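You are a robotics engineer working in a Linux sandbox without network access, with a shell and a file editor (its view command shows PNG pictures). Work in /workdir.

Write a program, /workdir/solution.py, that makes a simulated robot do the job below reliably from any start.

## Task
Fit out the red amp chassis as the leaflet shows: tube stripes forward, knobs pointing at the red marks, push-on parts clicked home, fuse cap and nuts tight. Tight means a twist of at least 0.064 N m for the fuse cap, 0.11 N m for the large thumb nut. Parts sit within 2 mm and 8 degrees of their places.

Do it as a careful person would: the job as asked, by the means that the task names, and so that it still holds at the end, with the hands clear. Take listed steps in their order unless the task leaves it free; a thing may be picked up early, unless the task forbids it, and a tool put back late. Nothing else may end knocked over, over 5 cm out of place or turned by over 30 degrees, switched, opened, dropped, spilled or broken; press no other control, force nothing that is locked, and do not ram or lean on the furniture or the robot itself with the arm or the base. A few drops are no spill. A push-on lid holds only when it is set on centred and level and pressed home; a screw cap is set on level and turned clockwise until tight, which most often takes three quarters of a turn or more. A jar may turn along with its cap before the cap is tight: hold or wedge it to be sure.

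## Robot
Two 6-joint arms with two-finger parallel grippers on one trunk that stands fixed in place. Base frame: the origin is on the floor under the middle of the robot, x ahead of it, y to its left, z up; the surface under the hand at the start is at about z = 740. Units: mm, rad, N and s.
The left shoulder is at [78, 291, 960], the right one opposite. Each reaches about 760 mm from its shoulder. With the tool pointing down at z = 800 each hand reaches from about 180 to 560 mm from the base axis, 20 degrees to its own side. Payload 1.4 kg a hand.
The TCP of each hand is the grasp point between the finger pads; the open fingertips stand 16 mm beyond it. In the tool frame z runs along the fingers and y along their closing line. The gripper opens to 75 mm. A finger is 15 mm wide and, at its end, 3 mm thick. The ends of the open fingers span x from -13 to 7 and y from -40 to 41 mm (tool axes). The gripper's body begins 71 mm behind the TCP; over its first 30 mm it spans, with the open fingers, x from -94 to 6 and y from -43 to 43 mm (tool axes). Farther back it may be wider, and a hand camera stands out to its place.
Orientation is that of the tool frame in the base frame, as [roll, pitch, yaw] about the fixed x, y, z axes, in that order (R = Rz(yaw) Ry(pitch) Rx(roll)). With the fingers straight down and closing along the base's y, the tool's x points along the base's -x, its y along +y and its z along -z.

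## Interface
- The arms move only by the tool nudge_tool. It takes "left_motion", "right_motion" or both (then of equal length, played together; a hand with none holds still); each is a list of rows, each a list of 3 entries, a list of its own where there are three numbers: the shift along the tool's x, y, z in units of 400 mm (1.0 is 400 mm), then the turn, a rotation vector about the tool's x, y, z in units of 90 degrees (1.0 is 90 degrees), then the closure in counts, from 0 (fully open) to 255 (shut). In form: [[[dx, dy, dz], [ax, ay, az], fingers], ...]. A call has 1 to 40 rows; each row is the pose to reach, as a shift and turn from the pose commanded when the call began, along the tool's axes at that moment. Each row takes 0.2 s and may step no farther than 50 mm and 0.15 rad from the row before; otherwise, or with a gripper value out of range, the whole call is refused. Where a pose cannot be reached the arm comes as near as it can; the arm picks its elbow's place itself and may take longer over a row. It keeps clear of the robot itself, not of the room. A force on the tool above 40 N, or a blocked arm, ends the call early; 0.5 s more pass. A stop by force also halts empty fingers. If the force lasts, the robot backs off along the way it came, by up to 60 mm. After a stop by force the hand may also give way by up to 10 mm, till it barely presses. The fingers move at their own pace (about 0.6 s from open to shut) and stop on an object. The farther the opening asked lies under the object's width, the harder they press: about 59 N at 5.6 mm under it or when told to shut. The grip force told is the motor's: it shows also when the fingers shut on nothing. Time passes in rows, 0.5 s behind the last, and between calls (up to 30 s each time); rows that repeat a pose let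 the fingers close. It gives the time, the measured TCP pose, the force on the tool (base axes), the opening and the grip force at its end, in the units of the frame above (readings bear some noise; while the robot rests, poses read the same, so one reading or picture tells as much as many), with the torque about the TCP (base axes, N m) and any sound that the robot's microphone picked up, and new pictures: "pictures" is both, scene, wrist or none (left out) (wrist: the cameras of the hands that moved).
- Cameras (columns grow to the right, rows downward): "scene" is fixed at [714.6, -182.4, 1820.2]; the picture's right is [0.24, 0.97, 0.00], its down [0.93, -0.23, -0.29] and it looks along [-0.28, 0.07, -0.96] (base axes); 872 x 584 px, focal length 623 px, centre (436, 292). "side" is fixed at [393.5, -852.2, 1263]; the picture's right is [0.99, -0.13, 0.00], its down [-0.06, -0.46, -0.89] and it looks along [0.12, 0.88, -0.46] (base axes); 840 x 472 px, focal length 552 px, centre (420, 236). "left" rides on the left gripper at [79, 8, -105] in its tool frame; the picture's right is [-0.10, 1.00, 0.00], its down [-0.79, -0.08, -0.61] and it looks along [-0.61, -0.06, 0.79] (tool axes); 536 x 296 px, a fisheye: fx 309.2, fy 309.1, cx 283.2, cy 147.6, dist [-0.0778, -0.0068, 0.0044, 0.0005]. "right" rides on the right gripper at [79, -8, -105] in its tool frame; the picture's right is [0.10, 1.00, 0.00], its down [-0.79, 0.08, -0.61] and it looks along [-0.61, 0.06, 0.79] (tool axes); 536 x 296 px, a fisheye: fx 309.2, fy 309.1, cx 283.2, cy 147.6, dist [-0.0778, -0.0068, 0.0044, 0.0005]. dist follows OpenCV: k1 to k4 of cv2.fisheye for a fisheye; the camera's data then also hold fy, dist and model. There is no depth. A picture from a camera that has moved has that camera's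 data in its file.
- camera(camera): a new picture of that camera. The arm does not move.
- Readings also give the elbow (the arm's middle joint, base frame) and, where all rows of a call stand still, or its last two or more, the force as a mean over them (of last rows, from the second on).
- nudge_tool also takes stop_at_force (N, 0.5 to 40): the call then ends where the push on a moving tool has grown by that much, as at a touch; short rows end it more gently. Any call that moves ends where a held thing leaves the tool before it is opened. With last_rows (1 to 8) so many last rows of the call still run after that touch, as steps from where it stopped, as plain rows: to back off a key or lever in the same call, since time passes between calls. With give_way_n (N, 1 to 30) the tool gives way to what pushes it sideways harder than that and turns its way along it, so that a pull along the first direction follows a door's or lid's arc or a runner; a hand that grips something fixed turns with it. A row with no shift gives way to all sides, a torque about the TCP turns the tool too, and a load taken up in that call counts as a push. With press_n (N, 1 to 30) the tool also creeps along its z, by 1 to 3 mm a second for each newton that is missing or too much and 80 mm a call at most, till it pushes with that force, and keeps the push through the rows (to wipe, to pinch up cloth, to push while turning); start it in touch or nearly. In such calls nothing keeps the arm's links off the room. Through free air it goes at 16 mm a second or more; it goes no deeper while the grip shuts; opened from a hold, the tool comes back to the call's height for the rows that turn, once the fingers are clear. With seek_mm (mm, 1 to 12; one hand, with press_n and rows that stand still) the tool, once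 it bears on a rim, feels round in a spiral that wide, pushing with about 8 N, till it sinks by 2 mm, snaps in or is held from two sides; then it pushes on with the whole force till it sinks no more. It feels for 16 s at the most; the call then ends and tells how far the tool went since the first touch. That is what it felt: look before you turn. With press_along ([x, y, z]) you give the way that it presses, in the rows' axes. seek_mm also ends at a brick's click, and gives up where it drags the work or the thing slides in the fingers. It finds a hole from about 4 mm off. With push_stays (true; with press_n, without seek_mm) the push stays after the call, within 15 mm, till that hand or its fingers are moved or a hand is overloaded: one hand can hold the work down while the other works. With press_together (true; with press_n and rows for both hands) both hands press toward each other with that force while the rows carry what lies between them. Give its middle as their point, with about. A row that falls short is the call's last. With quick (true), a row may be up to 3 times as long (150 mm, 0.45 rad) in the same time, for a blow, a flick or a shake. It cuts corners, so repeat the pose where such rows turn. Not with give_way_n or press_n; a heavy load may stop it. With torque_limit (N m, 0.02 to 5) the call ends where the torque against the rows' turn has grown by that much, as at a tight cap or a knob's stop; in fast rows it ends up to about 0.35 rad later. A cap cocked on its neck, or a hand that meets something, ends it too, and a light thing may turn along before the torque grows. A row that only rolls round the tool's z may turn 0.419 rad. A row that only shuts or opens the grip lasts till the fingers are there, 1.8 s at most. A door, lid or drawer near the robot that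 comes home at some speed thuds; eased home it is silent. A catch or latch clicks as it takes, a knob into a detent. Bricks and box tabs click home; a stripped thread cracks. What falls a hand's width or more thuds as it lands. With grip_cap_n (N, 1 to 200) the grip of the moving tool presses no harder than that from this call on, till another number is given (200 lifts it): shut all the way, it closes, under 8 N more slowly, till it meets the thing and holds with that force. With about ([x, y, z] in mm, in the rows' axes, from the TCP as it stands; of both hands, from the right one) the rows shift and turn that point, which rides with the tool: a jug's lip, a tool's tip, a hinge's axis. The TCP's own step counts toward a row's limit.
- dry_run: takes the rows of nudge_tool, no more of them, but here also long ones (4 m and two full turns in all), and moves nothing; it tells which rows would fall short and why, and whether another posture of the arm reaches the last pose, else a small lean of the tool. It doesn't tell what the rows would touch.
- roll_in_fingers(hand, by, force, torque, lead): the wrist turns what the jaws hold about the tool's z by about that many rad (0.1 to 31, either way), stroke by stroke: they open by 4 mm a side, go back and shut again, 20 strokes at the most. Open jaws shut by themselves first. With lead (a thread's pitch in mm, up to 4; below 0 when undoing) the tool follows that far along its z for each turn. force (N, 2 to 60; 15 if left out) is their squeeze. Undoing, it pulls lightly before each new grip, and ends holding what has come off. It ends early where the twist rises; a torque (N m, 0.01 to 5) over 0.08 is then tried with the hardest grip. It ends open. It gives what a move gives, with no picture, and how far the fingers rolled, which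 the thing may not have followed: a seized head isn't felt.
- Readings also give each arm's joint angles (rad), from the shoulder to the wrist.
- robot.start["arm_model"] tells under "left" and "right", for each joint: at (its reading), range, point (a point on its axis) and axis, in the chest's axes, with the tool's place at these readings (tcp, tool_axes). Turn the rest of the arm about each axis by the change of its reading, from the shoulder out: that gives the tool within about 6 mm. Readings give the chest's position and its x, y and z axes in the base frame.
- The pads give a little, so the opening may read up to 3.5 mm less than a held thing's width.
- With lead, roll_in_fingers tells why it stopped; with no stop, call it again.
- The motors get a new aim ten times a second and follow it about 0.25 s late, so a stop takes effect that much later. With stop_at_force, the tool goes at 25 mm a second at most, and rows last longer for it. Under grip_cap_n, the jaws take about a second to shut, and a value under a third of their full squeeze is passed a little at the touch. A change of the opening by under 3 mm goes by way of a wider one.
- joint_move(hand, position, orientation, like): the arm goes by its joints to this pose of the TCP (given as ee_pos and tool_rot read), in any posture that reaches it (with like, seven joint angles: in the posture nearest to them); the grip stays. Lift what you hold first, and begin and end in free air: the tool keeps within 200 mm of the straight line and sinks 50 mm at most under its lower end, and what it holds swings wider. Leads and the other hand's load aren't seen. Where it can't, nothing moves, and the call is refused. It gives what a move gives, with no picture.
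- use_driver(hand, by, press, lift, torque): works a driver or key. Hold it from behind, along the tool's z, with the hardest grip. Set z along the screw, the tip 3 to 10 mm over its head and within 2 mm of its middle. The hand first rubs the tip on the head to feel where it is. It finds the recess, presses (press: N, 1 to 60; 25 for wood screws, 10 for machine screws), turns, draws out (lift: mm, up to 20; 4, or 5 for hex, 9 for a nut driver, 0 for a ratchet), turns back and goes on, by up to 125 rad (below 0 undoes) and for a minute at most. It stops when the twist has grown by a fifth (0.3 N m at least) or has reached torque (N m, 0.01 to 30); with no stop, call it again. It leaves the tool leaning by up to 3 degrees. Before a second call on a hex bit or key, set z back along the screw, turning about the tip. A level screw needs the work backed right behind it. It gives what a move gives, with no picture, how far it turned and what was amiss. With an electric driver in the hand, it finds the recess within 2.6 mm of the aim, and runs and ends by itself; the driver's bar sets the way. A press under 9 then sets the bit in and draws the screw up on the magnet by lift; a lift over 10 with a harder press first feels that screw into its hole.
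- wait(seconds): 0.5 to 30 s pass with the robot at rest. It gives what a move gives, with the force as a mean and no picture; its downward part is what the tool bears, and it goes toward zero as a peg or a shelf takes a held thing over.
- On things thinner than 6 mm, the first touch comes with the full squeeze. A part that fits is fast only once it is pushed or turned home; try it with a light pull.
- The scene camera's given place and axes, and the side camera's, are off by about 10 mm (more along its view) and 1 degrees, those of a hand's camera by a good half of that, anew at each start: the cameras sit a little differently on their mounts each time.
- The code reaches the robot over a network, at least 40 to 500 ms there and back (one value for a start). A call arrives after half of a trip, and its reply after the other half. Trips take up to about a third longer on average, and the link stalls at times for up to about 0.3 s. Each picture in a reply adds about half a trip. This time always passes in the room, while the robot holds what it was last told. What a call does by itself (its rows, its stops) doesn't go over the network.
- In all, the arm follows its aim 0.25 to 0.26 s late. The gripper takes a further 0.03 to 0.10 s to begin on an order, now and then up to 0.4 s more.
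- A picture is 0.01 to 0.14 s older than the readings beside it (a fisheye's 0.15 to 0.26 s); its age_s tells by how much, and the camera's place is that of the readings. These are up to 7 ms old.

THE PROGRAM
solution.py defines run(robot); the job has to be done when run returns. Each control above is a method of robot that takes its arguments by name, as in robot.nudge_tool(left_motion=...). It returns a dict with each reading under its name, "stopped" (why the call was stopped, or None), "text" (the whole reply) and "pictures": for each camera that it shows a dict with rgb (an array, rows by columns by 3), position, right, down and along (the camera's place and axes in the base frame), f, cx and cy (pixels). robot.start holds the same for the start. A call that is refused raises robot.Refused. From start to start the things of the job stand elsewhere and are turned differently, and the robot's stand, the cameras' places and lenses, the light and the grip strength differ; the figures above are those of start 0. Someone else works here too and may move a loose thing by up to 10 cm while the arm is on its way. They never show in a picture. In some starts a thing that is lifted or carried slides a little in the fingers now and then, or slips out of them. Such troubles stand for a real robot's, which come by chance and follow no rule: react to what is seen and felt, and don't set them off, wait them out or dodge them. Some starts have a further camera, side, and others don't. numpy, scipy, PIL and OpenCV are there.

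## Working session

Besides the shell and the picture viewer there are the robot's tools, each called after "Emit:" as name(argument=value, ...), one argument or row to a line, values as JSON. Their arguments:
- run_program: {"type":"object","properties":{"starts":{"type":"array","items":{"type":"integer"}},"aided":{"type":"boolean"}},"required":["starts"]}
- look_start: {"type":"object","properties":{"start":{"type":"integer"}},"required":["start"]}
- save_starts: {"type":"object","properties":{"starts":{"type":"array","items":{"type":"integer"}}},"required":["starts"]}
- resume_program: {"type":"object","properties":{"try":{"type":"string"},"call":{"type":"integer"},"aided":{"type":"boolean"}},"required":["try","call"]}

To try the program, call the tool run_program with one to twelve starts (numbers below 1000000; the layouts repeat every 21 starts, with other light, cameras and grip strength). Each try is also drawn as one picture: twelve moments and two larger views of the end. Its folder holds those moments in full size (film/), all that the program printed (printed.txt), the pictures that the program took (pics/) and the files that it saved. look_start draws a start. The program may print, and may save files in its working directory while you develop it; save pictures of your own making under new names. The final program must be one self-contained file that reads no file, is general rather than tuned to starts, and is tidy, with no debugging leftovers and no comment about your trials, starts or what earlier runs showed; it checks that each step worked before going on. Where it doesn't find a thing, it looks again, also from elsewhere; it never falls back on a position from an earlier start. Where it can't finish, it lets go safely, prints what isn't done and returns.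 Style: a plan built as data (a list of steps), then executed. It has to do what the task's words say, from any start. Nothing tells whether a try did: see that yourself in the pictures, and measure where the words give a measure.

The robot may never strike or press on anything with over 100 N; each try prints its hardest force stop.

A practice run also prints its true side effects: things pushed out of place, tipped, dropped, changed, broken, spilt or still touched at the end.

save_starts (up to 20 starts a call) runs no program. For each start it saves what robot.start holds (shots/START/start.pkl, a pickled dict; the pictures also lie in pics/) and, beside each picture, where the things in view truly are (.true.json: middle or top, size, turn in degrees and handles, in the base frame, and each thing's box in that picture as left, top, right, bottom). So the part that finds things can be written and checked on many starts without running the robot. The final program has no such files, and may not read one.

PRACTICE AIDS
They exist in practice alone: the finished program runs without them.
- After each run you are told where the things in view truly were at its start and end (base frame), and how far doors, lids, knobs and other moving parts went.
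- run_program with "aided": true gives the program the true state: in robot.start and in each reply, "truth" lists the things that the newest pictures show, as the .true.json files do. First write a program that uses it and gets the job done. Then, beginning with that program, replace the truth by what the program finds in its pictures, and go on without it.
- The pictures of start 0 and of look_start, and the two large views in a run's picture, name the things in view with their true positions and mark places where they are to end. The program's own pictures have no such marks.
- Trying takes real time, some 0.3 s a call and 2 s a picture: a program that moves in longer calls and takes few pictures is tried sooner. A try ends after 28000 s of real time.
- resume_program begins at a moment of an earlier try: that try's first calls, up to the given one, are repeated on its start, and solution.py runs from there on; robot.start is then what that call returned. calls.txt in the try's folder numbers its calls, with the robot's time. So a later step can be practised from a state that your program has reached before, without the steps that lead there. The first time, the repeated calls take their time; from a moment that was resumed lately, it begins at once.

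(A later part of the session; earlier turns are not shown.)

```bash
cd /workdir; cat src/p5_arm.py src/p6_planning.py
```

```text
# ---------------------------------------------------------------- the arms

SHAKE = np.array([1, 1, -1.3, 1.5, 2, 3]) * DEG
SHAKE_DECAY = np.array([.6, -.5, .4, -.3, .23, -.16, .1, -.06, 0])
POSTURE_ERROR = spread(.25, 1.2)
ARM_ERRORS = np.r_[[3 * DEG] * 6, 30, 30, 3]
OPEN = 75


def finger_edges(opening):
    samples = []
    for side in (1, -1):
        corners = np.array([(6, 23.2, -49.4), (6, 7.3, -11), (6, 2.55, 16), (6, 0, 16), (-6.9, 0, 16), (-38, 0, -28)])
        corners = (corners + (0, opening / 2 + .33, 0)) * (1, side, 1)
        for first, inward, step in ((0, (0, -side, 0), 4), (1, (0, -side, 0), 3.4), (2, (0, 0, -1), .9),
                                    (3, (0, side, 0), 4), (4, (1, 0, 0), 4)):
            samples.append(straight(corners[first], corners[first + 1], inward, "finger", "behind", step))
    return np.vstack(samples)


class Arm:
    """One arm. Its joint angles are the true ones: the readings plus offsets that the pictures show."""

    def __init__(self, robot, hand, world):
        self.robot, self.hand, self.world, self.side = robot, hand, world, SIDE[hand]
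        self.reading = robot.start
        self.command = self.read_pose()
        self.closure = round(255 * (1 - min(self.opening, OPEN) / OPEN))
        self.errors = np.zeros(15)
        self.finger_mount, self.mount_cov = CAMERA[hand], spread(.4, 5)
        self.sightings = []
        self.local = np.eye(4)
        self.bias = np.zeros(6)
        self.aim = self.joints()
        self.part = self.held = None
        self.sounds = []

    # -- where it is

    def read_pose(self):
        axes = Rotation.from_euler("xyz", self.reading[self.hand + "_tool_rot"]).as_matrix()
        return framed(axes, self.reading[self.hand + "_ee_pos"] - SHOULDER[self.hand])

    @property
    def opening(self):
        return self.reading[self.hand + "_opening"]

    @property
    def mount(self):
        return self.finger_mount @ twist(self.errors[9:])

    def root(self, errors=None):
        return self.world.base @ shift(*SHOULDER[self.hand] + (self.errors if errors is None else errors)[6:9])

    def joints(self):
        return backward(self.read_pose()) + self.errors[:6]

    def pose_at(self, q):
        return self.local @ self.root() @ forward(q)

    def pose(self):
        return self.pose_at(self.joints())

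    def solve(self, poses):
        return backward(inverse(self.local @ self.root()) @ poses)

    def leeway(self, q):
        return np.minimum(leeway(q), leeway(q - self.errors[:6]))

    # -- its camera

    def picture(self):
        """A new picture, with the camera where the joints put it and the fingers masked."""
        picture = Picture(self.robot.camera(camera=self.hand)["pictures"][self.hand])
        picture.read = backward(shift(*-SHOULDER[self.hand]) @ picture.told @ inverse(CAMERA[self.hand]))
        picture.assume(self.root() @ forward(picture.read + self.errors[:6]) @ self.mount, POSTURE_ERROR)
        self.cover_fingers(picture)
        return picture

    def cover_fingers(self, picture):
        half = self.opening / 2
        pieces = [[(x, y, -71) for x in (-94, 8) for y in np.linspace(-45, 45, 7)] + [(8, y, -101) for y in (-45, 0, 45)]]
        for side in (1, -1):
            for corners in (PAD[[0, 1, 2, 6]], PAD[2:]):
                rim = np.linspace(corners, np.roll(corners, -1, 0), 6).reshape(-1, 2)
                pieces.append([(x, side * (half + y), z) for x, z in rim for y in (0, finger_thickness(z))])
        for piece in pieces:
            pixels = picture.project(carry(inverse(self.mount), piece))
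            cv2.fillConvexPoly(picture.covered, cv2.convexHull(np.round(pixels).astype(np.int32)), 1)
        picture.covered = cv2.dilate(picture.covered, np.ones((7, 7), np.uint8))

    def find_mount(self):
        """Find how the camera sits on the hand from the outline of the open fingers."""
        picture = Picture(self.robot.camera(camera=self.hand)["pictures"][self.hand])
        fingers = Body(Fixture(finger_edges(self.opening), []), np.eye(4), spread(1e-3, 1e-2))
        picture.assume(CAMERA[self.hand], spread(.4, 6))
        steps = np.arange(-15, 15.1, 1.5)
        mounts = CAMERA[self.hand] @ shift(*grid(steps, steps, np.arange(-21, 22, 3)).T)
        picture.pose = mounts[picture.agreement(fingers.shape.samples, inverse(mounts)).argmax()]
        [(count, good)] = adjust(picture, [fingers])
        if good < .3 * count:
            raise Trouble(f"the {self.hand} fingers are not clear in the picture")
        self.finger_mount, self.mount_cov = picture.pose, picture.cov + spread(.05, .3)

    def learn(self, picture):
        """Refit the arm's errors with one more picture whose camera pose has been measured."""
        pose, information = picture.evidence()
        weight = np.linalg.inv(np.linalg.cholesky(np.linalg.inv(information) + POSTURE_ERROR))
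        self.sightings.append((picture.read, pose, weight))
        reads, poses, weights = (np.array(column) for column in zip(*self.sightings))
        mount_weight = np.linalg.inv(np.linalg.cholesky(self.mount_cov))

        def misses(errors):
            cameras = self.root(errors) @ forward(reads + errors[:6]) @ self.finger_mount @ twist(errors[9:])
            seen = weights @ untwist(inverse(cameras) @ poses)[..., None]
            return np.r_[seen.ravel(), errors[:9] / ARM_ERRORS, mount_weight @ errors[9:]]

        before = self.errors
        self.errors = least_squares(misses, before, loss="soft_l1", f_scale=2, x_scale="jac").x
        self.aim = self.aim + (self.errors - before)[:6]

    def anchor(self, picture):
        """Until the next long move, take the hand to be where this picture shows it."""
        self.local = picture.pose @ inverse(self.root() @ forward(picture.read + self.errors[:6]) @ self.mount)

    # -- moving it

    def take(self, reply):
        self.reading = reply
        self.sounds += re.findall(r"heard: (.*)", reply["text"])
        if reply["stopped"]:
            self.command, self.bias = self.read_pose(), np.zeros(6)
            self.aim = self.joints()
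            raise (Trouble if "force" in reply["stopped"] or not self.part else Slipped)(reply["stopped"])

    def send(self, rows, push=0, **options):
        """Go through rows of joint angles, 0.2 s each; push is added to them to press with."""
        rows = np.reshape(rows, (-1, 6))
        poses = [self.command]
        for pose in forward(rows + push + self.bias - self.errors[:6]):
            step = untwist(inverse(poses[-1]) @ pose)
            count = int(max(length(step[:3]) / .14, length(step[3:]) / 48)) + 1
            poses += list(poses[-1] @ twist(np.linspace(0, step, count + 1)[1:-1])) + [pose]
        for first in range(1, len(poses), 40):
            batch = np.array(poses[first:first + 40])
            motion = [[(step[3:] / 400).tolist(), (step[:3] / (90 * DEG)).tolist(), self.closure]
                      for step in untwist(inverse(self.command) @ batch)]
            self.command, self.aim = batch[-1], rows[-1]
            self.take(self.robot.nudge_tool(**{self.hand + "_motion": motion}, pictures="none", **options))

    def synchronise(self):
        """Make the commanded pose a known one."""
        position, angles = self.reading[self.hand + "_ee_pos"], self.reading[self.hand + "_tool_rot"]
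        self.command = self.read_pose()
        try:
            self.take(self.robot.joint_move(hand=self.hand, position=list(position), orientation=list(angles)))
        except self.robot.Refused:
            self.send(self.aim + SHAKE_DECAY[:, None] * SHAKE)
            self.command = self.read_pose()
        self.aim = backward(self.command) + self.errors[:6]

    def follow(self, path, speed=40):
        """Go along a dense path of joint angles, at up to speed mm a row, starting and stopping gently."""
        poses = forward(path)
        steps = untwist(inverse(poses[:-1]) @ poses[1:])
        way = np.r_[0, np.cumsum(np.maximum(length(steps[:, 3:]), 330 * length(steps[:, :3])) + 1e-6)]
        marks = np.linspace(0, way[-1], 200)
        pace = np.minimum(speed, 3 + np.sqrt(14 * np.minimum(marks, way[-1] - marks)))
        clock = np.r_[0, np.cumsum(np.diff(marks) / pace[1:])]
        stops = np.interp(np.linspace(0, clock[-1], int(clock[-1]) + 2)[1:], clock, marks)
        self.send(np.transpose([np.interp(stops, way, angles) for angles in path.T]))

    def line(self, start, end):
        """The joint angles along a straight line of the tool."""
        step = untwist(inverse(start) @ end)
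        count = int(max(length(step[3:]) / 5, length(step[:3]) / .03)) + 2
        return self.solve(start @ twist(np.linspace(0, step, count)))

    def slide(self, *poses, speed=12):
        """Move the tool in straight lines through poses."""
        poses = [self.pose_at(self.aim), *poses]
        self.follow(np.vstack([self.line(*pair) for pair in zip(poses, poses[1:])]), speed)

    def settle(self, pose, tolerance=.5):
        """Come to rest on a pose, shaking the friction out of the joints."""
        q = self.solve(pose)
        for _ in range(3):
            self.send(q + SHAKE_DECAY[:, None] * SHAKE)
            miss = untwist(inverse(self.pose()) @ pose)
            if length(miss[3:]) < tolerance and length(miss[:3]) < .5 * DEG:
                break
            self.bias += np.clip(.85 * (q - self.joints()), -DEG, DEG)

    def pressing(self, q, point, force):
        """What to add to the joint angles q for the hand to press down at a point without moving."""
        root = inverse(self.local @ self.root())
        return joint_torques(q, carry(root, [point])[0], root[:3, :3] @ (0, 0, -force)) / STIFFNESS

    def open_to(self, opening, push=0):
        self.closure = int(np.clip(255 * (1 - opening / OPEN), 0, 255))
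        self.send(self.aim, push, grip_cap_n=200)

    def shut(self, squeeze, push=0):
        self.closure = 255
        self.send([self.aim] * 3, push, grip_cap_n=squeeze)
# ---------------------------------------------------------------- grasps, regrasps and paths

SPINS = np.arange(24) * 15 * DEG
NEVER = 1e3
REGRASP_COST = 6
FINGER_ROOM = 11


def on_pad(points):
    """How far inside a finger's face points of the tool's frame lie."""
    return np.array([cv2.pointPolygonTest(PAD, (float(x), float(z)), True) for x, _, z in points])


class Grasps:
    """The ways to hold a kind of part: poses[spin, hold] is the tool in the part's frame."""

    def __init__(self, kind):
        holds, costs, widths, pitches = [], [], [], []
        for band, width, spins in kind.grips:
            levels = np.arange(0, kind.height + .1, 1.)
            in_band = (levels >= band[0]) & (levels <= band[1])
            wider = (np.interp(levels, kind.levels, kind.radii) > width / 2 + .4) & ~in_band
            heights = {max(band[1] - 12, np.mean(band)), min(band[0] + 12, np.mean(band))}
            for pitch, height, depth, aside in grid(np.arange(-130, 131, 10) * DEG, sorted(heights), kind.depths, kind.asides):
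                hold = pointing((aside, 0, height), 0, pitch) @ shift(1.5 + max(8 - depth, 0) / 4, 0, -depth)
                axis = carry(inverse(hold), np.outer(levels, (0, 0, 1)) + (aside, 0, 0))
                inside = on_pad(axis)
                touch = (inside[in_band] > 1.5).sum()
                wanted = min(band[1] - band[0], 22)
                if touch < min(6, wanted) or (inside[wider] > -2.5).any() or axis[:, Z].min() < kind.radius - 64:
                    continue
                cost = 2 * max(1 - touch / wanted, 0) + (max(depth - 4, 0) / 8) ** 2 + abs(aside) / 50
                holds.append(hold), widths.append(width), pitches.append(pitch)
                costs.append([cost if spins is None or round(spin / DEG) in spins else NEVER for spin in SPINS])
        self.poses = turn(Z, SPINS)[:, None] @ np.array(holds)
        self.cost, self.widths, self.pitches = np.transpose(costs), np.array(widths), np.array(pitches)


@dataclass(eq=False)
class Move:
    """A pick and what follows it: the goal, or a rest at which to take a new grip."""
    cost: float
    grasp: np.ndarray
    width: float
    target: np.ndarray
    final: bool


class Planner:
    def __init__(self, world):
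        self.world = world
        self.grasps = {}

    def grasps_of(self, kind):
        if kind not in self.grasps:
            self.grasps[kind] = Grasps(kind)
        return self.grasps[kind]

    def pose_costs(self, arm, poses, width, but, lift=25):
        """How awkward each tool pose is, for the joints and for the room round the hand."""
        room = np.minimum(arm.leeway(arm.solve(poses)), arm.leeway(arm.solve(shift(z=lift) @ poses)))
        costs = np.where((room > .015) & (poses[:, Z, Z] < -.25), 3 * np.maximum(1 - room / .2, 0) ** 2, NEVER)
        balls = hand_balls(width, width + FINGER_ROOM)
        for solids, wanted in ((Solids([self.world.floor]), 2.5), (self.world.solids([self.world.floor, *but]), 7)):
            left = np.flatnonzero(costs < NEVER)
            if len(left):
                gap = solids.clearance(poses[left], balls, wanted)
                costs[left] += np.where(gap > 0, 5 * (1 - gap / wanted) ** 2, NEVER)
        return costs

    def rest_costs(self, arm, part, rest, lift=25, spins=slice(None)):
        """The cost of every grasp of a part at a pose."""
        grasps = self.grasps_of(part.shape)
        costs = np.full(grasps.cost.shape, NEVER)
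        for width in set(grasps.widths):
            chosen = np.zeros(costs.shape, bool)
            chosen[spins] = grasps.widths == width
            costs[chosen] = self.pose_costs(arm, rest @ grasps.poses[chosen], width, [part], lift)
        return costs

    def free_spot(self, arm, part):
        """An open, level place within easy reach."""
        places = grid(np.arange(-190, 120, 15), arm.side * np.arange(100, 600, 15), [BOARD + 6])
        edge = np.abs(Solids.gap(places, inverse(shift(-50, 0, BOARD)), (160, 360, 0, 50)))
        solids = self.world.solids([self.world.floor, part])
        room = np.minimum(solids.distance(places), solids.distance(places + (0, 0, 60)))
        reach = length(places[:, :2] - arm.root()[:2, 3])
        need = part.shape.height / 2 + 20
        merit = np.minimum(room, 100) - np.abs(reach - 350) / 5 - 3 * np.maximum(need - edge, 0)
        place = places[merit.argmax()]
        return np.r_[place[:2], floor_under(place)]

    def rests(self, arm, part):
        """The poses in which a part may be put down, each with its cost."""
        kind, spot = part.shape, self.free_spot(arm, part)
        rests = [(shift(*spot), 0)]
        if kind.lying:
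            lie = turn(Y, kind.lying * DEG) @ shift(z=-kind.height / 2)
            sink = (carry(lie, np.c_[kind.radii, 0 * kind.radii, kind.levels]))[:, Z].min()
            rests += [(shift(*spot - (0, 0, sink)) @ turn(Z, angle) @ lie, 1) for angle in SPINS[::2]]
        return rests

    def plan(self, arm, part, goal, lift, held=None):
        """The cheapest next move on the way to the goal; with held, the part is already in the hand."""
        kind, grasps = part.shape, self.grasps_of(part.shape)
        rolled = (np.arange(24)[:, None] + np.arange(24)) % 24
        at_goal = self.rest_costs(arm, part, goal, lift) + 1.5 * (grasps.pitches / (45 * DEG)) ** 2
        goal_spins = at_goal[rolled[:1] if kind.keyed else rolled]
        here = self.rest_costs(arm, part, part.pose) + grasps.cost if held is None else 0
        ways, targets = [goal_spins], [goal @ turn(Z, SPINS[:len(goal_spins)])]
        if held is not None or (here + goal_spins.min(0)).min() > here.min() + goal_spins.min() + REGRASP_COST - 1:
            rests = self.rests(arm, part) if kind is not GUARD else []
            tables = [self.rest_costs(arm, part, rest, spins=slice(None, None, 12 if extra else 1))[rolled] + extra
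                      for rest, extra in rests]
            for _ in range(3):
                onward = np.concatenate(ways).min(0) + grasps.cost
                ways = [goal_spins] + [table + REGRASP_COST + (table + onward).min((1, 2), keepdims=True) for table in tables]
            targets += [rest @ turn(Z, SPINS) for rest, _ in rests]
        ways, targets = np.concatenate(ways), np.concatenate(targets)
        if held is not None:
            apart = untwist((held @ grasps.poses).reshape(-1, 4, 4))
            nearest = np.argmin(length(apart[:, :3]) * 60 + length(apart[:, 3:]))
            here = np.where(np.arange(grasps.cost.size) == nearest, 0, NEVER).reshape(grasps.cost.shape)
        way, spin, hold = np.unravel_index((ways + here).argmin(), ways.shape)
        return Move(ways[way, spin, hold] + here[spin, hold], grasps.poses[spin, hold], grasps.widths[hold], targets[way],
                    way < len(goal_spins))

    def balls(self, arm):
        balls = hand_balls(arm.opening, arm.opening)
        return np.vstack([balls, part_balls(arm.part.shape, arm.held)]) if arm.part else balls

    def margin(self, arm, path, wanted):
        """By how much a path keeps the wanted clearance; near its ends it may have less."""
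        poses = arm.pose_at(path)
        gaps = self.world.solids([arm.part]).clearance(poses, self.balls(arm), wanted + 1)
        way = np.r_[0, np.cumsum(length(np.diff(poses[:, :3, 3], axis=0)))]
        needed = np.minimum(wanted, np.minimum(gaps[0] + way / 8, gaps[-1] + (way[-1] - way) / 8) - 1)
        return (gaps - needed).min()

    def route(self, arm, goal):
        """A clear path of joint angles from where the arm is."""
        def raised(q, height):
            pose = arm.pose_at(q)
            lifts = shift(z=np.linspace(0, max(height - pose[Z, 3], 0), 4)[1:])
            lowest = np.minimum(np.maximum(LOWEST + .08, [-9, -9, STRAIGHT_ELBOW + .3, -9, -9, -9]), q)
            return list(np.clip(arm.solve(lifts @ pose), lowest, np.maximum(HIGHEST - .08, q)))

        def dense(corners):
            return np.vstack([np.linspace(a, b, int(np.abs((b - a) * (45, 45, 35, 25, 20, 12)).sum()) + 2)
                              for a, b in zip(corners, corners[1:])])

        options = [[arm.aim, goal]]
        options += [[arm.aim, *raised(arm.aim, height), *raised(goal, height)[::-1], goal]
                    for height in (830, 880, 930, 980, 1030, 1080)]
        options += [[arm.aim, *raised(arm.aim, height), np.array([arm.aim[0], .1, 1.5, 1.2, 0, arm.aim[5]]),
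                     np.array([goal[0], .1, 1.5, 1.2, 0, goal[5]]), *raised(goal, height)[::-1], goal] for height in (0, 900, 1000)]
        best = -np.inf, None
        for corners in options:
            path = dense(corners)
            best = max(best, (self.margin(arm, path, 20), path), key=lambda entry: entry[0])
            if best[0] >= 0:
                break
        if best[0] < -12:
            raise Trouble("no clear way for the arm")
        return best[1]

    def standoff(self, arm, pose, opening, distance=40, but=()):
        """The best pose from which to come to a grasp in a straight line, or to which to leave it."""
        ways = unit(np.array([(0, 0, up) - (1 - up) * pose[:3, Z] for up in (.5, 1, 0)] + [-pose[:3, Z] * (1, 1, .3)]))
        solids, balls = self.world.solids(but), hand_balls(opening, opening)

        def merit(way):
            poses = shift(*(np.linspace(.25, 1, 5)[:, None] * way * distance).T) @ pose
            gaps = solids.clearance(poses, balls, 6)
            return gaps.min() + gaps.mean() / 4 + 100 * min(arm.leeway(arm.solve(poses)).min() - .03, 0)

        return shift(*max(ways, key=merit) * distance) @ pose
```

```bash
cd /workdir; cat src/p7_finding.py dev/t2.py dev/dd.py dev/dv.py; cat tools/lay.py tools/build.py
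```

```text
# ---------------------------------------------------------------- finding the parts

COARSE, FINE = 0, 1
WOOD_OVER_BOARD = np.float32([.62, .42, .04])
TINT_BINS = np.array([(-1.8, .15, 22), (-1.5, .05, 52), (-.5, .07, 38)])
BENCH = (-250, 200), (-480, 500)
TILE, CELL = 32, 4


def solid_corners(solid):
    x, y, z, half_x, half_y, radius, half_z = solid
    rim = radius * spokes(10)[:, :2] if radius else grid(np.linspace(-half_x, half_x, 4), np.linspace(-half_y, half_y, 4))
    return np.vstack([np.c_[rim, np.full(len(rim), way * half_z)] for way in (-1, 1)]) + (x, y, z)


def footprint(picture, bodies, margin=2):
    """The pixels that some bodies cover."""
    mask = np.zeros(picture.rgb.shape[:2], np.uint8)
    for body in bodies:
        seen = inverse(picture.pose) @ body.pose
        for solid in body.shape.solids:
            corners = carry(seen, solid_corners(solid))
            corners = corners[corners[:, Z] > 10]
            if len(corners) > 2:
                cv2.fillConvexPoly(mask, cv2.convexHull(np.round(picture.project(corners)).astype(np.int32)), 1)
    return cv2.dilate(mask, np.ones((2 * margin + 1,) * 2, np.uint8)) > 0


class Scan:
    """For every pixel of a picture, how much it speaks for an edge in each of 8 directions and for each material."""

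    def __init__(self, picture, known):
        self.picture = picture
        height, width = picture.rgb.shape[:2]
        rough = grid(np.arange(-1, height / 4 + 1), np.arange(-1, width / 4 + 1))[:, ::-1] * 4 + 1.5
        floor = picture.hits(rough, BOARD).reshape(-1, int(np.ceil(width / 4)) + 2, 3).astype(np.float32)
        floor = cv2.resize(floor, None, fx=4, fy=4)[4:height + 4, 4:width + 4]
        board = on_board(floor)
        wood = ~board & (np.abs(floor[..., X]) < 250) & (np.abs(floor[..., Y]) < 600)
        unknown = (picture.covered == 0) & ~footprint(picture, known)
        layers = self.edge_layers(unknown) + self.material_layers(board & unknown, wood & unknown)
        disc = cv2.getStructuringElement(cv2.MORPH_ELLIPSE, (5, 5) if picture.fisheye else (3, 3))
        self.maps = np.zeros((2, len(layers), height, width), np.int8)
        for k, layer in enumerate(layers):
            for level, spreaded in ((COARSE, cv2.dilate(layer, disc) if k < 8 else layer), (FINE, layer)):
                chance = .12 + cv2.blur(spreaded, (21, 21)) if k < 8 else 0
                self.maps[level, k] = np.clip(spreaded - chance, -1, 1) * 100
        seam = cv2.morphologyEx(board.astype(np.uint8), cv2.MORPH_GRADIENT, disc) > 0
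        self.maps[:, :8, seam] = np.minimum(self.maps[:, :8, seam], 10)
        self.open = unknown
        self.maps *= unknown

    def edge_layers(self, unknown):
        across, down = (cv2.Sobel(self.picture.sharp, -1, *order) / 8 for order in ((1, 0), (0, 1)))
        xx, yy, xy = (across * across).sum(-1), (down * down).sum(-1), (across * down).sum(-1)
        strength = np.sqrt(xx + yy)
        noise = np.percentile(strength[unknown], 30) if unknown.any() else 1
        ridge = (strength / (cv2.dilate(strength, np.ones((3, 3))) + .008 + noise)) ** 2
        doubled = np.arctan2(-2 * xy, yy - xx)
        return [(ridge * np.maximum(np.cos(doubled - np.float32(k * np.pi / 4)), 0) ** 2).astype(np.float32) for k in range(8)]

    def material_layers(self, board, wood):
        floor = np.vstack([self.picture.sharp[board], self.picture.sharp[wood] - WOOD_OVER_BOARD, tone([COLOURS["board"]])])
        red, green, blue = np.moveaxis(self.picture.sharp - np.median(floor, 0), -1, 0)
        self.tints = np.stack([(red + green + blue) / 3, red - green, green - blue], -1).astype(np.float16)
        first, step, count = TINT_BINS.T
        shape = tuple(count.astype(int))
        bins = np.ravel_multi_index(np.moveaxis(((self.tints - first) / step).astype(int), -1, 0), shape, mode="clip")
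        usual = [gaussian_filter(np.bincount(bins[region], minlength=np.prod(shape)).reshape(shape) / (region.sum() + 1), .8)
                 for region in (board, ~board & (self.picture.covered == 0))]
        usual = np.reshape(usual, (2, -1)) + 1e-5
        centres, layers = (grid(*map(np.arange, shape)) + .5) * step + first, []
        for mean, deviation in MATERIALS.values():
            likely = np.exp(-(((centres - mean) / deviation) ** 2).sum(-1) / 2) * np.prod(step / deviation) / 15.75
            layers.append((np.minimum(np.log(.35 + .65 * likely / usual), 2) / 2).astype(np.float32)[1 - board, bins])
        return layers

    def explain(self, body):
        """Let the pixels of a body count no longer."""
        mask = footprint(self.picture, [body])
        self.maps[:, :, mask] = 0
        self.open &= ~mask

    def score(self, kind, poses, offsets, level, count=56):
        """The evidence for a kind of part at each pose, moved by each offset."""
        picture = self.picture
        middles = carry(poses, [kind.middle])
        local = carry(inverse(picture.pose), middles[:, 0])
        centres = picture.project(local)
        scores = np.zeros((len(poses), offsets.shape[-2]), np.float32)
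        near = np.flatnonzero((np.abs(centres - picture.size / 2) < picture.size / 2 + 15).all(-1) & (local[:, Z] > 40)
                              & ((length(local) < 520) | (picture.fisheye is None)))
        if not len(near):
            return scores
        seen = (inverse(picture.pose) @ poses[near]).astype(np.float32)
        points, directions, sizes, materials = kind.features(inverse(seen)[:, :3, 3])
        scale = np.minimum(picture.focal / length(local[near]), 1.6)[:, None]
        weights = np.cumsum(sizes * np.where(materials == EDGE, scale / 4, scale ** 2 / 50) + 1e-6, 1)
        rows = np.arange(len(near))[:, None]
        chosen = np.searchsorted((weights / weights[:, -1:] + rows).ravel(), (np.arange(count) + .5) / count + rows) - rows * len(materials)
        points, directions, materials = carry(seen, points[rows, chosen]), directions[rows, chosen], materials[chosen]
        pixels = picture.project(points)
        ahead = picture.project(points + directions @ np.swapaxes(seen[:, :3, :3], 1, 2)) - pixels
        layers = np.where(materials == EDGE, np.round(np.arctan2(ahead[..., 1], ahead[..., 0]) * 8 / np.pi).astype(int) % 8,
                          8 + materials)
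        _, height, width = self.maps[level].shape
        index = (layers * height * width + np.round(pixels).astype(int) @ (1, width)).astype(np.int32)
        index[((pixels < 0) | (pixels > picture.size - 1)).any(-1)] = 2 ** 30
        moves = picture.pixels(middles[near] + np.broadcast_to(offsets, scores.shape + (3,))[near]) - centres[near, None]
        moves = (np.round(moves).astype(int) @ (1, width)).astype(np.int32)
        self.maps[level, -1, -1, -1] = 0
        values = self.maps[level].take(index[:, :, None] + moves[:, None], mode="clip")
        scores[near] = values.sum(1, dtype=np.int16) * weights[:, -1:] / (100 * count)
        return scores


def total_score(scans, kind, poses, offsets=np.zeros((1, 3)), level=FINE):
    offsets = np.broadcast_to(offsets, (len(poses),) + offsets.shape[-2:])
    return np.vstack([sum(scan.score(kind, poses[k:k + 400], offsets[k:k + 400], level) for scan in scans)
                      for k in range(0, len(poses), 400)])


def upright(pose):
    return pose[..., Z, Z] > np.cos(4 * DEG)


def attitudes(kind):
    """The ways in which a part may stand or lie, with its middle at the origin."""
    poses = []
    for tilt in kind.tilts:
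        if tilt % 180 == 0:
            headings, spins = [0], np.arange(0, 360, (5 if kind is GUARD else 20) if kind.block else 360)
        else:
            headings, spins = np.arange(0, 360, 15 if kind.height > 50 else 30), kind.rolls.get(tilt, [0])
        poses += [turn(Z, angle * DEG) @ turn(Y, tilt * DEG) @ turn(Z, spin * DEG) for angle in headings for spin in spins]
    return np.array(poses) @ shift(*-kind.middle)


def busy_tiles(scans, centre=None, radius=None):
    """The middles of the squares of the bench in which the pictures show something unexplained."""
    tiles = grid(*(np.arange(low, high, TILE) + TILE / 2 for low, high in BENCH), [0])
    if centre is not None:
        tiles = tiles[length(tiles[:, :2] - centre[:2]) < radius + TILE / 2]
    cells = tiles[:, None] + grid(*[np.arange(-16, 17, 8)] * 2, [0])
    cells[..., Z] = floor_under(cells) + 13
    busy, seen = np.zeros(cells.shape[:2]), np.full(cells.shape[:2], .5)
    for scan in scans:
        picture = scan.picture
        pixels, local = picture.pixels(cells), carry(inverse(picture.pose), cells)
        size = (17, 17) if picture.fisheye else (9, 9)
        layers = np.dstack([np.maximum(scan.maps[COARSE].max(0), 0) / 100, scan.open]).astype(np.float32)
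        values = sample(cv2.blur(layers, size), pixels)
        values *= (picture.shows(pixels) & (local[..., Z] > 40) & ((length(local) < 520) | (picture.fisheye is None)))[..., None]
        busy, seen = busy + values[..., 0], seen + values[..., 1]
    return tiles[(busy / seen).max(1) > .2]


def polish(scans, kind, poses, rng, resting=True):
    """Better poses near the given ones, and their scores."""
    rows = np.arange(len(poses))
    for level, swing, step in ((COARSE, 8, 2.5), (COARSE, 6, 1.5), (FINE, 4, 1.2), (FINE, 2.5, .8), (FINE, 1.5, .7)):
        turns = rng.normal(size=(len(poses), 12, 3)) * swing * DEG * (1 if kind.height > 50 or kind is GUARD else 2)
        turns[:, 0] = 0
        turns[upright(poses), :, :2] = 0
        trials = poses[:, None] @ shift(*kind.middle) @ twist(np.concatenate([turns, 0 * turns], -1)) @ shift(*-kind.middle)
        trials = put_down(kind, trials)
        offsets = grid(*[np.arange(-2, 3) * step] * 2, [0, 2] if kind.stripe else [0])
        scores = total_score(scans, kind, trials.reshape(-1, 4, 4), offsets, level).reshape(len(poses), -1)
        trial, offset = np.divmod(scores.argmax(1), len(offsets))
        poses = shift(*offsets[offset].T) @ trials[rows, trial]
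    return poses, scores.max(1)


def candidates(scans, kind, tiles, rng, count):
    """The likeliest poses of a kind of part on some squares of the bench, and their scores."""
    tiles = tiles + np.outer(floor_under(tiles), (0, 0, 1))
    ways = attitudes(kind)
    ways = shift(z=-carry(ways, kind.hull)[..., Z].min(1)) @ ways
    poses = (shift(*tiles.T)[:, None] @ ways).reshape(-1, 4, 4)
    offsets = np.zeros((len(tiles), 1, 3)) + grid(*[np.arange(-TILE / 2, TILE / 2, CELL) + CELL / 2] * 2, [0])
    offsets[..., Z] = floor_under(tiles[:, None] + offsets) - tiles[:, None, Z]
    offsets = np.repeat(offsets, len(ways), 0)
    scores = total_score(scans, kind, poses, offsets, COARSE)
    poses = shift(*offsets[np.arange(len(poses)), scores.argmax(1)].T) @ poses
    scores, middles, chosen = scores.max(1), carry(poses, [kind.middle])[:, 0], []
    for _ in range(count):
        best = scores.argmax()
        chosen.append(best)
        apart = length(middles - middles[best])
        alike = (poses[:, :3, Z] @ poses[best, :3, Z] > .7) & ((poses[:, :3, X] @ poses[best, :3, X] > .5) | (not kind.block))
        scores[(apart < kind.height / 4 + 10) & alike] = -NEVER
        scores[apart < 25] *= .85
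    return polish(scans, kind, poses[chosen], rng)


def find_parts(scans, wanted, tiles):
    """Explain the pictures by the wanted kinds of part, the clearest first. Gives (kind, pose, score) for each."""
    wanted, found, rng = list(wanted), [], np.random.default_rng(0)
    for _ in range(3):
        pool = {kind: candidates(scans, kind, tiles, rng, 4 + 3 * wanted.count(kind)) for kind in dict.fromkeys(wanted)}
        fresh = {kind: scores.copy() for kind, (_, scores) in pool.items()}
        before = len(found)
        while pool:
            merits = {kind: scores - 1.5 * ~upright(poses) for kind, (poses, scores) in pool.items()}
            kind = max(merits, key=lambda kind: merits[kind].max())
            best = merits[kind].argmax()
            pose, score = pool[kind][0][best], pool[kind][1][best]
            if score < 3 or score < .5 * fresh[kind][best]:
                del pool[kind]
                continue
            found.append((kind, pose, score))
            wanted.remove(kind)
            for scan in scans:
                scan.explain(Body(kind, pose, None))
            pool = {kind: (poses, total_score(scans, kind, poses)[:, 0]) for kind, (poses, _) in pool.items() if kind in wanted}
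        if not wanted or len(found) == before:
            break
    return found
from dd import *
ALL=[PREAMP]*2+[SHIELD]*2+[POWER]*2+[RECTIFIER]+[KNOB]*3+[JEWEL,CAP,NUT,NUT]
def prep(run,tags=('survey','cal')):
    P=load(run); w=world_of(P); T=alltruth(P); w.parts=[b for b in w.parts if b.shape in(GUARD,FUSE)]; out=[]
    for p in P:
        if p.tag=='scene': p.assume(shift(*-w.c)@p.told,spread(1,12)); aim_roughly(p,[w.chassis,w.board],3,1.5); adjust(p,[w.chassis,w.board],hidden=w.hidden); out.append(p)
        elif p.tag.split()[0] in tags: cover(p); adjust(p,[w.chassis,w.board],(6,4,3,2,2),w.hidden); out.append(p)
    return w,T,out
def report(found,T,c):
    s=''
    for k,pose,sc in found:
        m=carry(pose,[k.middle+(2*(k is KNOB),0,0)])[0]; C=[t for t in T if kind_of(t['name']) is k]; t=min(C,key=lambda t:length(np.array(t['centre'])-c-m)); d=m-(np.array(t['centre'])-c)
        tilt=np.arccos(pose[2,2].clip(-1,1))/DEG; bad=length(d)>4 or abs(tilt-t['tilt'])>12 or (k is KNOB and t['tilt']<3 and abs(wrapped(heading(pose)-(t['yaw']+90)*DEG))>.3)
        s+=f" {k.name.split()[0][:4]}:{sc:.0f}"+(f"[BAD at{m.round()} d{d.round()} t{tilt:.0f}/{t['tilt']}]" if bad else f"/{length(d):.1f}")
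    return s
if __name__=='__main__':
  for run in sys.argv[1:]:
    w,T,P=prep('010_start'+run); t0=time.time(); S=[Scan(p,[w.chassis,w.board]+w.parts) for p in P]; t1=time.time(); tiles=busy_tiles(S); print(len(tiles),'tiles')
    sheet([np.dstack([np.clip(s.maps[1,:8].max(0)*2.5,0,255),np.clip(s.maps[1,8:].max(0)*2.5,0,255),s.open*60]).astype(np.uint8)[::-1,::-1] for s in S[1:]],3,'b')
    F=find_parts(S,ALL,tiles); print(run,'%.1f %.1f'%(t1-t0,time.time()-t1),report(F,T,w.c))
from dv import *
NAMES={'small pre':PREAMP,'black power':POWER,'brown rect':RECTIFIER,'tube shield':SHIELD,'pointer':KNOB,'ceramic':FUSE,'green pilot':JEWEL,'fuse cap':CAP,'large thumb':NUT,'tube guard':GUARD}
def kind_of(name): return next((v for k,v in NAMES.items() if name.startswith(k)),None)
def load(run):
    L=pickle.load(open(f'/workdir/runs/{run}/log.pkl','rb')); out=[]
    for i,e in enumerate(L):
        p=Picture(e['pic']); p.e=e; p.i=i; p.tag=e['tag']
        if 'M' in e: p.assume(e['M'],POSTURE_ERROR)
        out.append(p)
    return out
def alltruth(pics):
    T={}
    for p in pics:
        for t in p.e['truth']:
            if kind_of(t['name']) and not any(n==t['name'] and length(np.subtract(c,t['centre']))<5 for n,c in T): T[t['name'],tuple(t['centre'])]=t
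    return list(T.values())
def patch(p,point,mm=70,px=280,label='',gain=1.3,dots=None):
    u=p.pixels(point); k=px/(mm*p.focal/length(point-p.pose[:3,3])); f=-1 if p.fisheye is not None else 1
    A=np.array([[f*k,0,px/2-f*k*u[0]],[0,f*k,px/2-f*k*u[1]]])
    im=cv2.warpAffine(np.clip(p.rgb[:,:,::-1]*gain,0,255).astype(np.uint8),A,(px,px),flags=cv2.INTER_CUBIC)
    if dots is not None:
        for x in dots@A[:,:2].T+A[:,2]:
            if np.abs(x).max()<5000: cv2.circle(im,(int(x[0]*16),int(x[1]*16)),13,(0,255,0),-1,cv2.LINE_AA,4)
    cv2.putText(im,label,(2,11),0,.4,(0,255,255),1); return im
def world_of(P,standing=True):
    w=World(); e=next(p.e for p in P if 'c' in p.e); c=e['c']; w.c=c; w.base=w.trunk.pose=shift(*-c)
    t=next(t for p in P for t in p.e['truth'] if t['name']=='amp chassis'); w.chassis.pose=shift(*(np.r_[t['centre'][:2],0]-c))@turn(Z,(t['yaw']+90)*DEG); w.chassis.cov=spread((1e-3,1e-3,.3),(.5,.5,1e-2))
    for t in alltruth(P):
        k=kind_of(t['name'])
        if standing and t['tilt']<3:
            pose=shift(*np.array(t['centre'])-c)@turn(Z,(t['yaw']+90)*DEG)@shift(-2*(k is KNOB),0,-k.height/2+.5*(k.height%2))
            w.parts.append(Part(k,pose,spread((.01,.01,.5),(.4,.4,.3))))
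    return w
def cover(p):
    if p.fisheye is None: return
    a=Arm.__new__(Arm); a.hand=p.e['cam']; a.reading=p.e['read']; a.errors=np.zeros(15); a.finger_mount=p.e['mount']; a.cover_fingers(p)
    p.read=backward(shift(*-SHOULDER[a.hand])@p.told@inverse(CAMERA[a.hand]))
import os; os.environ['OPENBLAS_NUM_THREADS']='1'
import sys,pickle,time,glob; sys.path.insert(0,'/workdir/tools')
from core import *
from truth import things
np.set_printoptions(suppress=True,precision=2,linewidth=200)
def draw(p,bodies,s=3,hidden=None,crop=None,flip=True,label='',gain=1.):
    im=cv2.resize(np.clip(p.rgb[:,:,::-1]*gain,0,255).astype(np.uint8),None,fx=s,fy=s,interpolation=cv2.INTER_CUBIC)
    for b in bodies:
        seen=inverse(p.pose)@b.pose; S=b.shape.outline(inverse(seen)[:3,3]); u,n,k=p.trace(S,seen); ok=p.shows(u)&(k>.1)
        if hidden: ok&=~hidden(carry(b.pose,S[:,:3]),p.pose[:3,3],b)
        for x in (u[ok]+.5)*s-.5: cv2.circle(im,(int(x[0]*16),int(x[1]*16)),14,(0,255,0),-1,cv2.LINE_AA,4)
    if crop is not None:
        x,y,w,h=[int(v*s) for v in crop]; im=cv2.copyMakeBorder(im,h+500,h+500,w+500,w+500,0); x=int(np.clip(x,-490,im.shape[1]-2*w-510)); y=int(np.clip(y,-490,im.shape[0]-2*h-510)); im=im[y+500+h//2:y+500+h//2+h,x+500+w//2:x+500+w//2+w]
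    if flip and p.fisheye is not None: im=im[::-1,::-1]
    im=np.ascontiguousarray(im); cv2.putText(im,str(label),(3,12),0,.45,(0,255,255),1); return im
def sheet(ims,cols,out='a'):
    h=max(i.shape[0] for i in ims); w=max(i.shape[1] for i in ims); M=np.zeros((-(-len(ims)//cols)*h,cols*w,3),np.uint8)
    for k,i in enumerate(ims): M[k//cols*h:k//cols*h+i.shape[0],k%cols*w:k%cols*w+i.shape[1]]=i
    cv2.imwrite(f'/workdir/v/{out}.png',M)
import sys; sys.path.insert(0,'/workdir/tools')
from truth import things
SH={'black power':'P','brown rect':'R','ceramic':'f','fuse cap':'C','green pilot':'J','large thumb':'N','pointer':'K','small pre':'p','tube shield':'S','amp ch':'CH','tube guard':'G'}
def short(n): return next((v for k,v in SH.items() if n.startswith(k)),n)
if __name__=='__main__':
  for s in (map(int,sys.argv[1:]) if len(sys.argv)>1 else range(21)):
    print(s,' '.join(f"{short(t['name'])}({t['centre'][0]},{t['centre'][1]},{t['centre'][2]-740}"+(f" t{t['tilt']}y{t['yaw']}" if t['tilt']>3 else '')+')' for t in things(s) if short(t['name']) not in 'fG'))
"""build.py [extra.py]: concatenate src/p*.py (+ an experiment) into solution.py"""
import glob,sys
parts=[open(f).read().rstrip('\n') for f in sorted(glob.glob('/workdir/src/p*.py'))]
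open('/workdir/dev/core.py','w').write('\n\n\n'.join(parts)+'\n')
parts+=[open(f).read().rstrip('\n') for f in sys.argv[1:]]
open('/workdir/solution.py','w').write('\n\n\n'.join(parts)+'\n')
```

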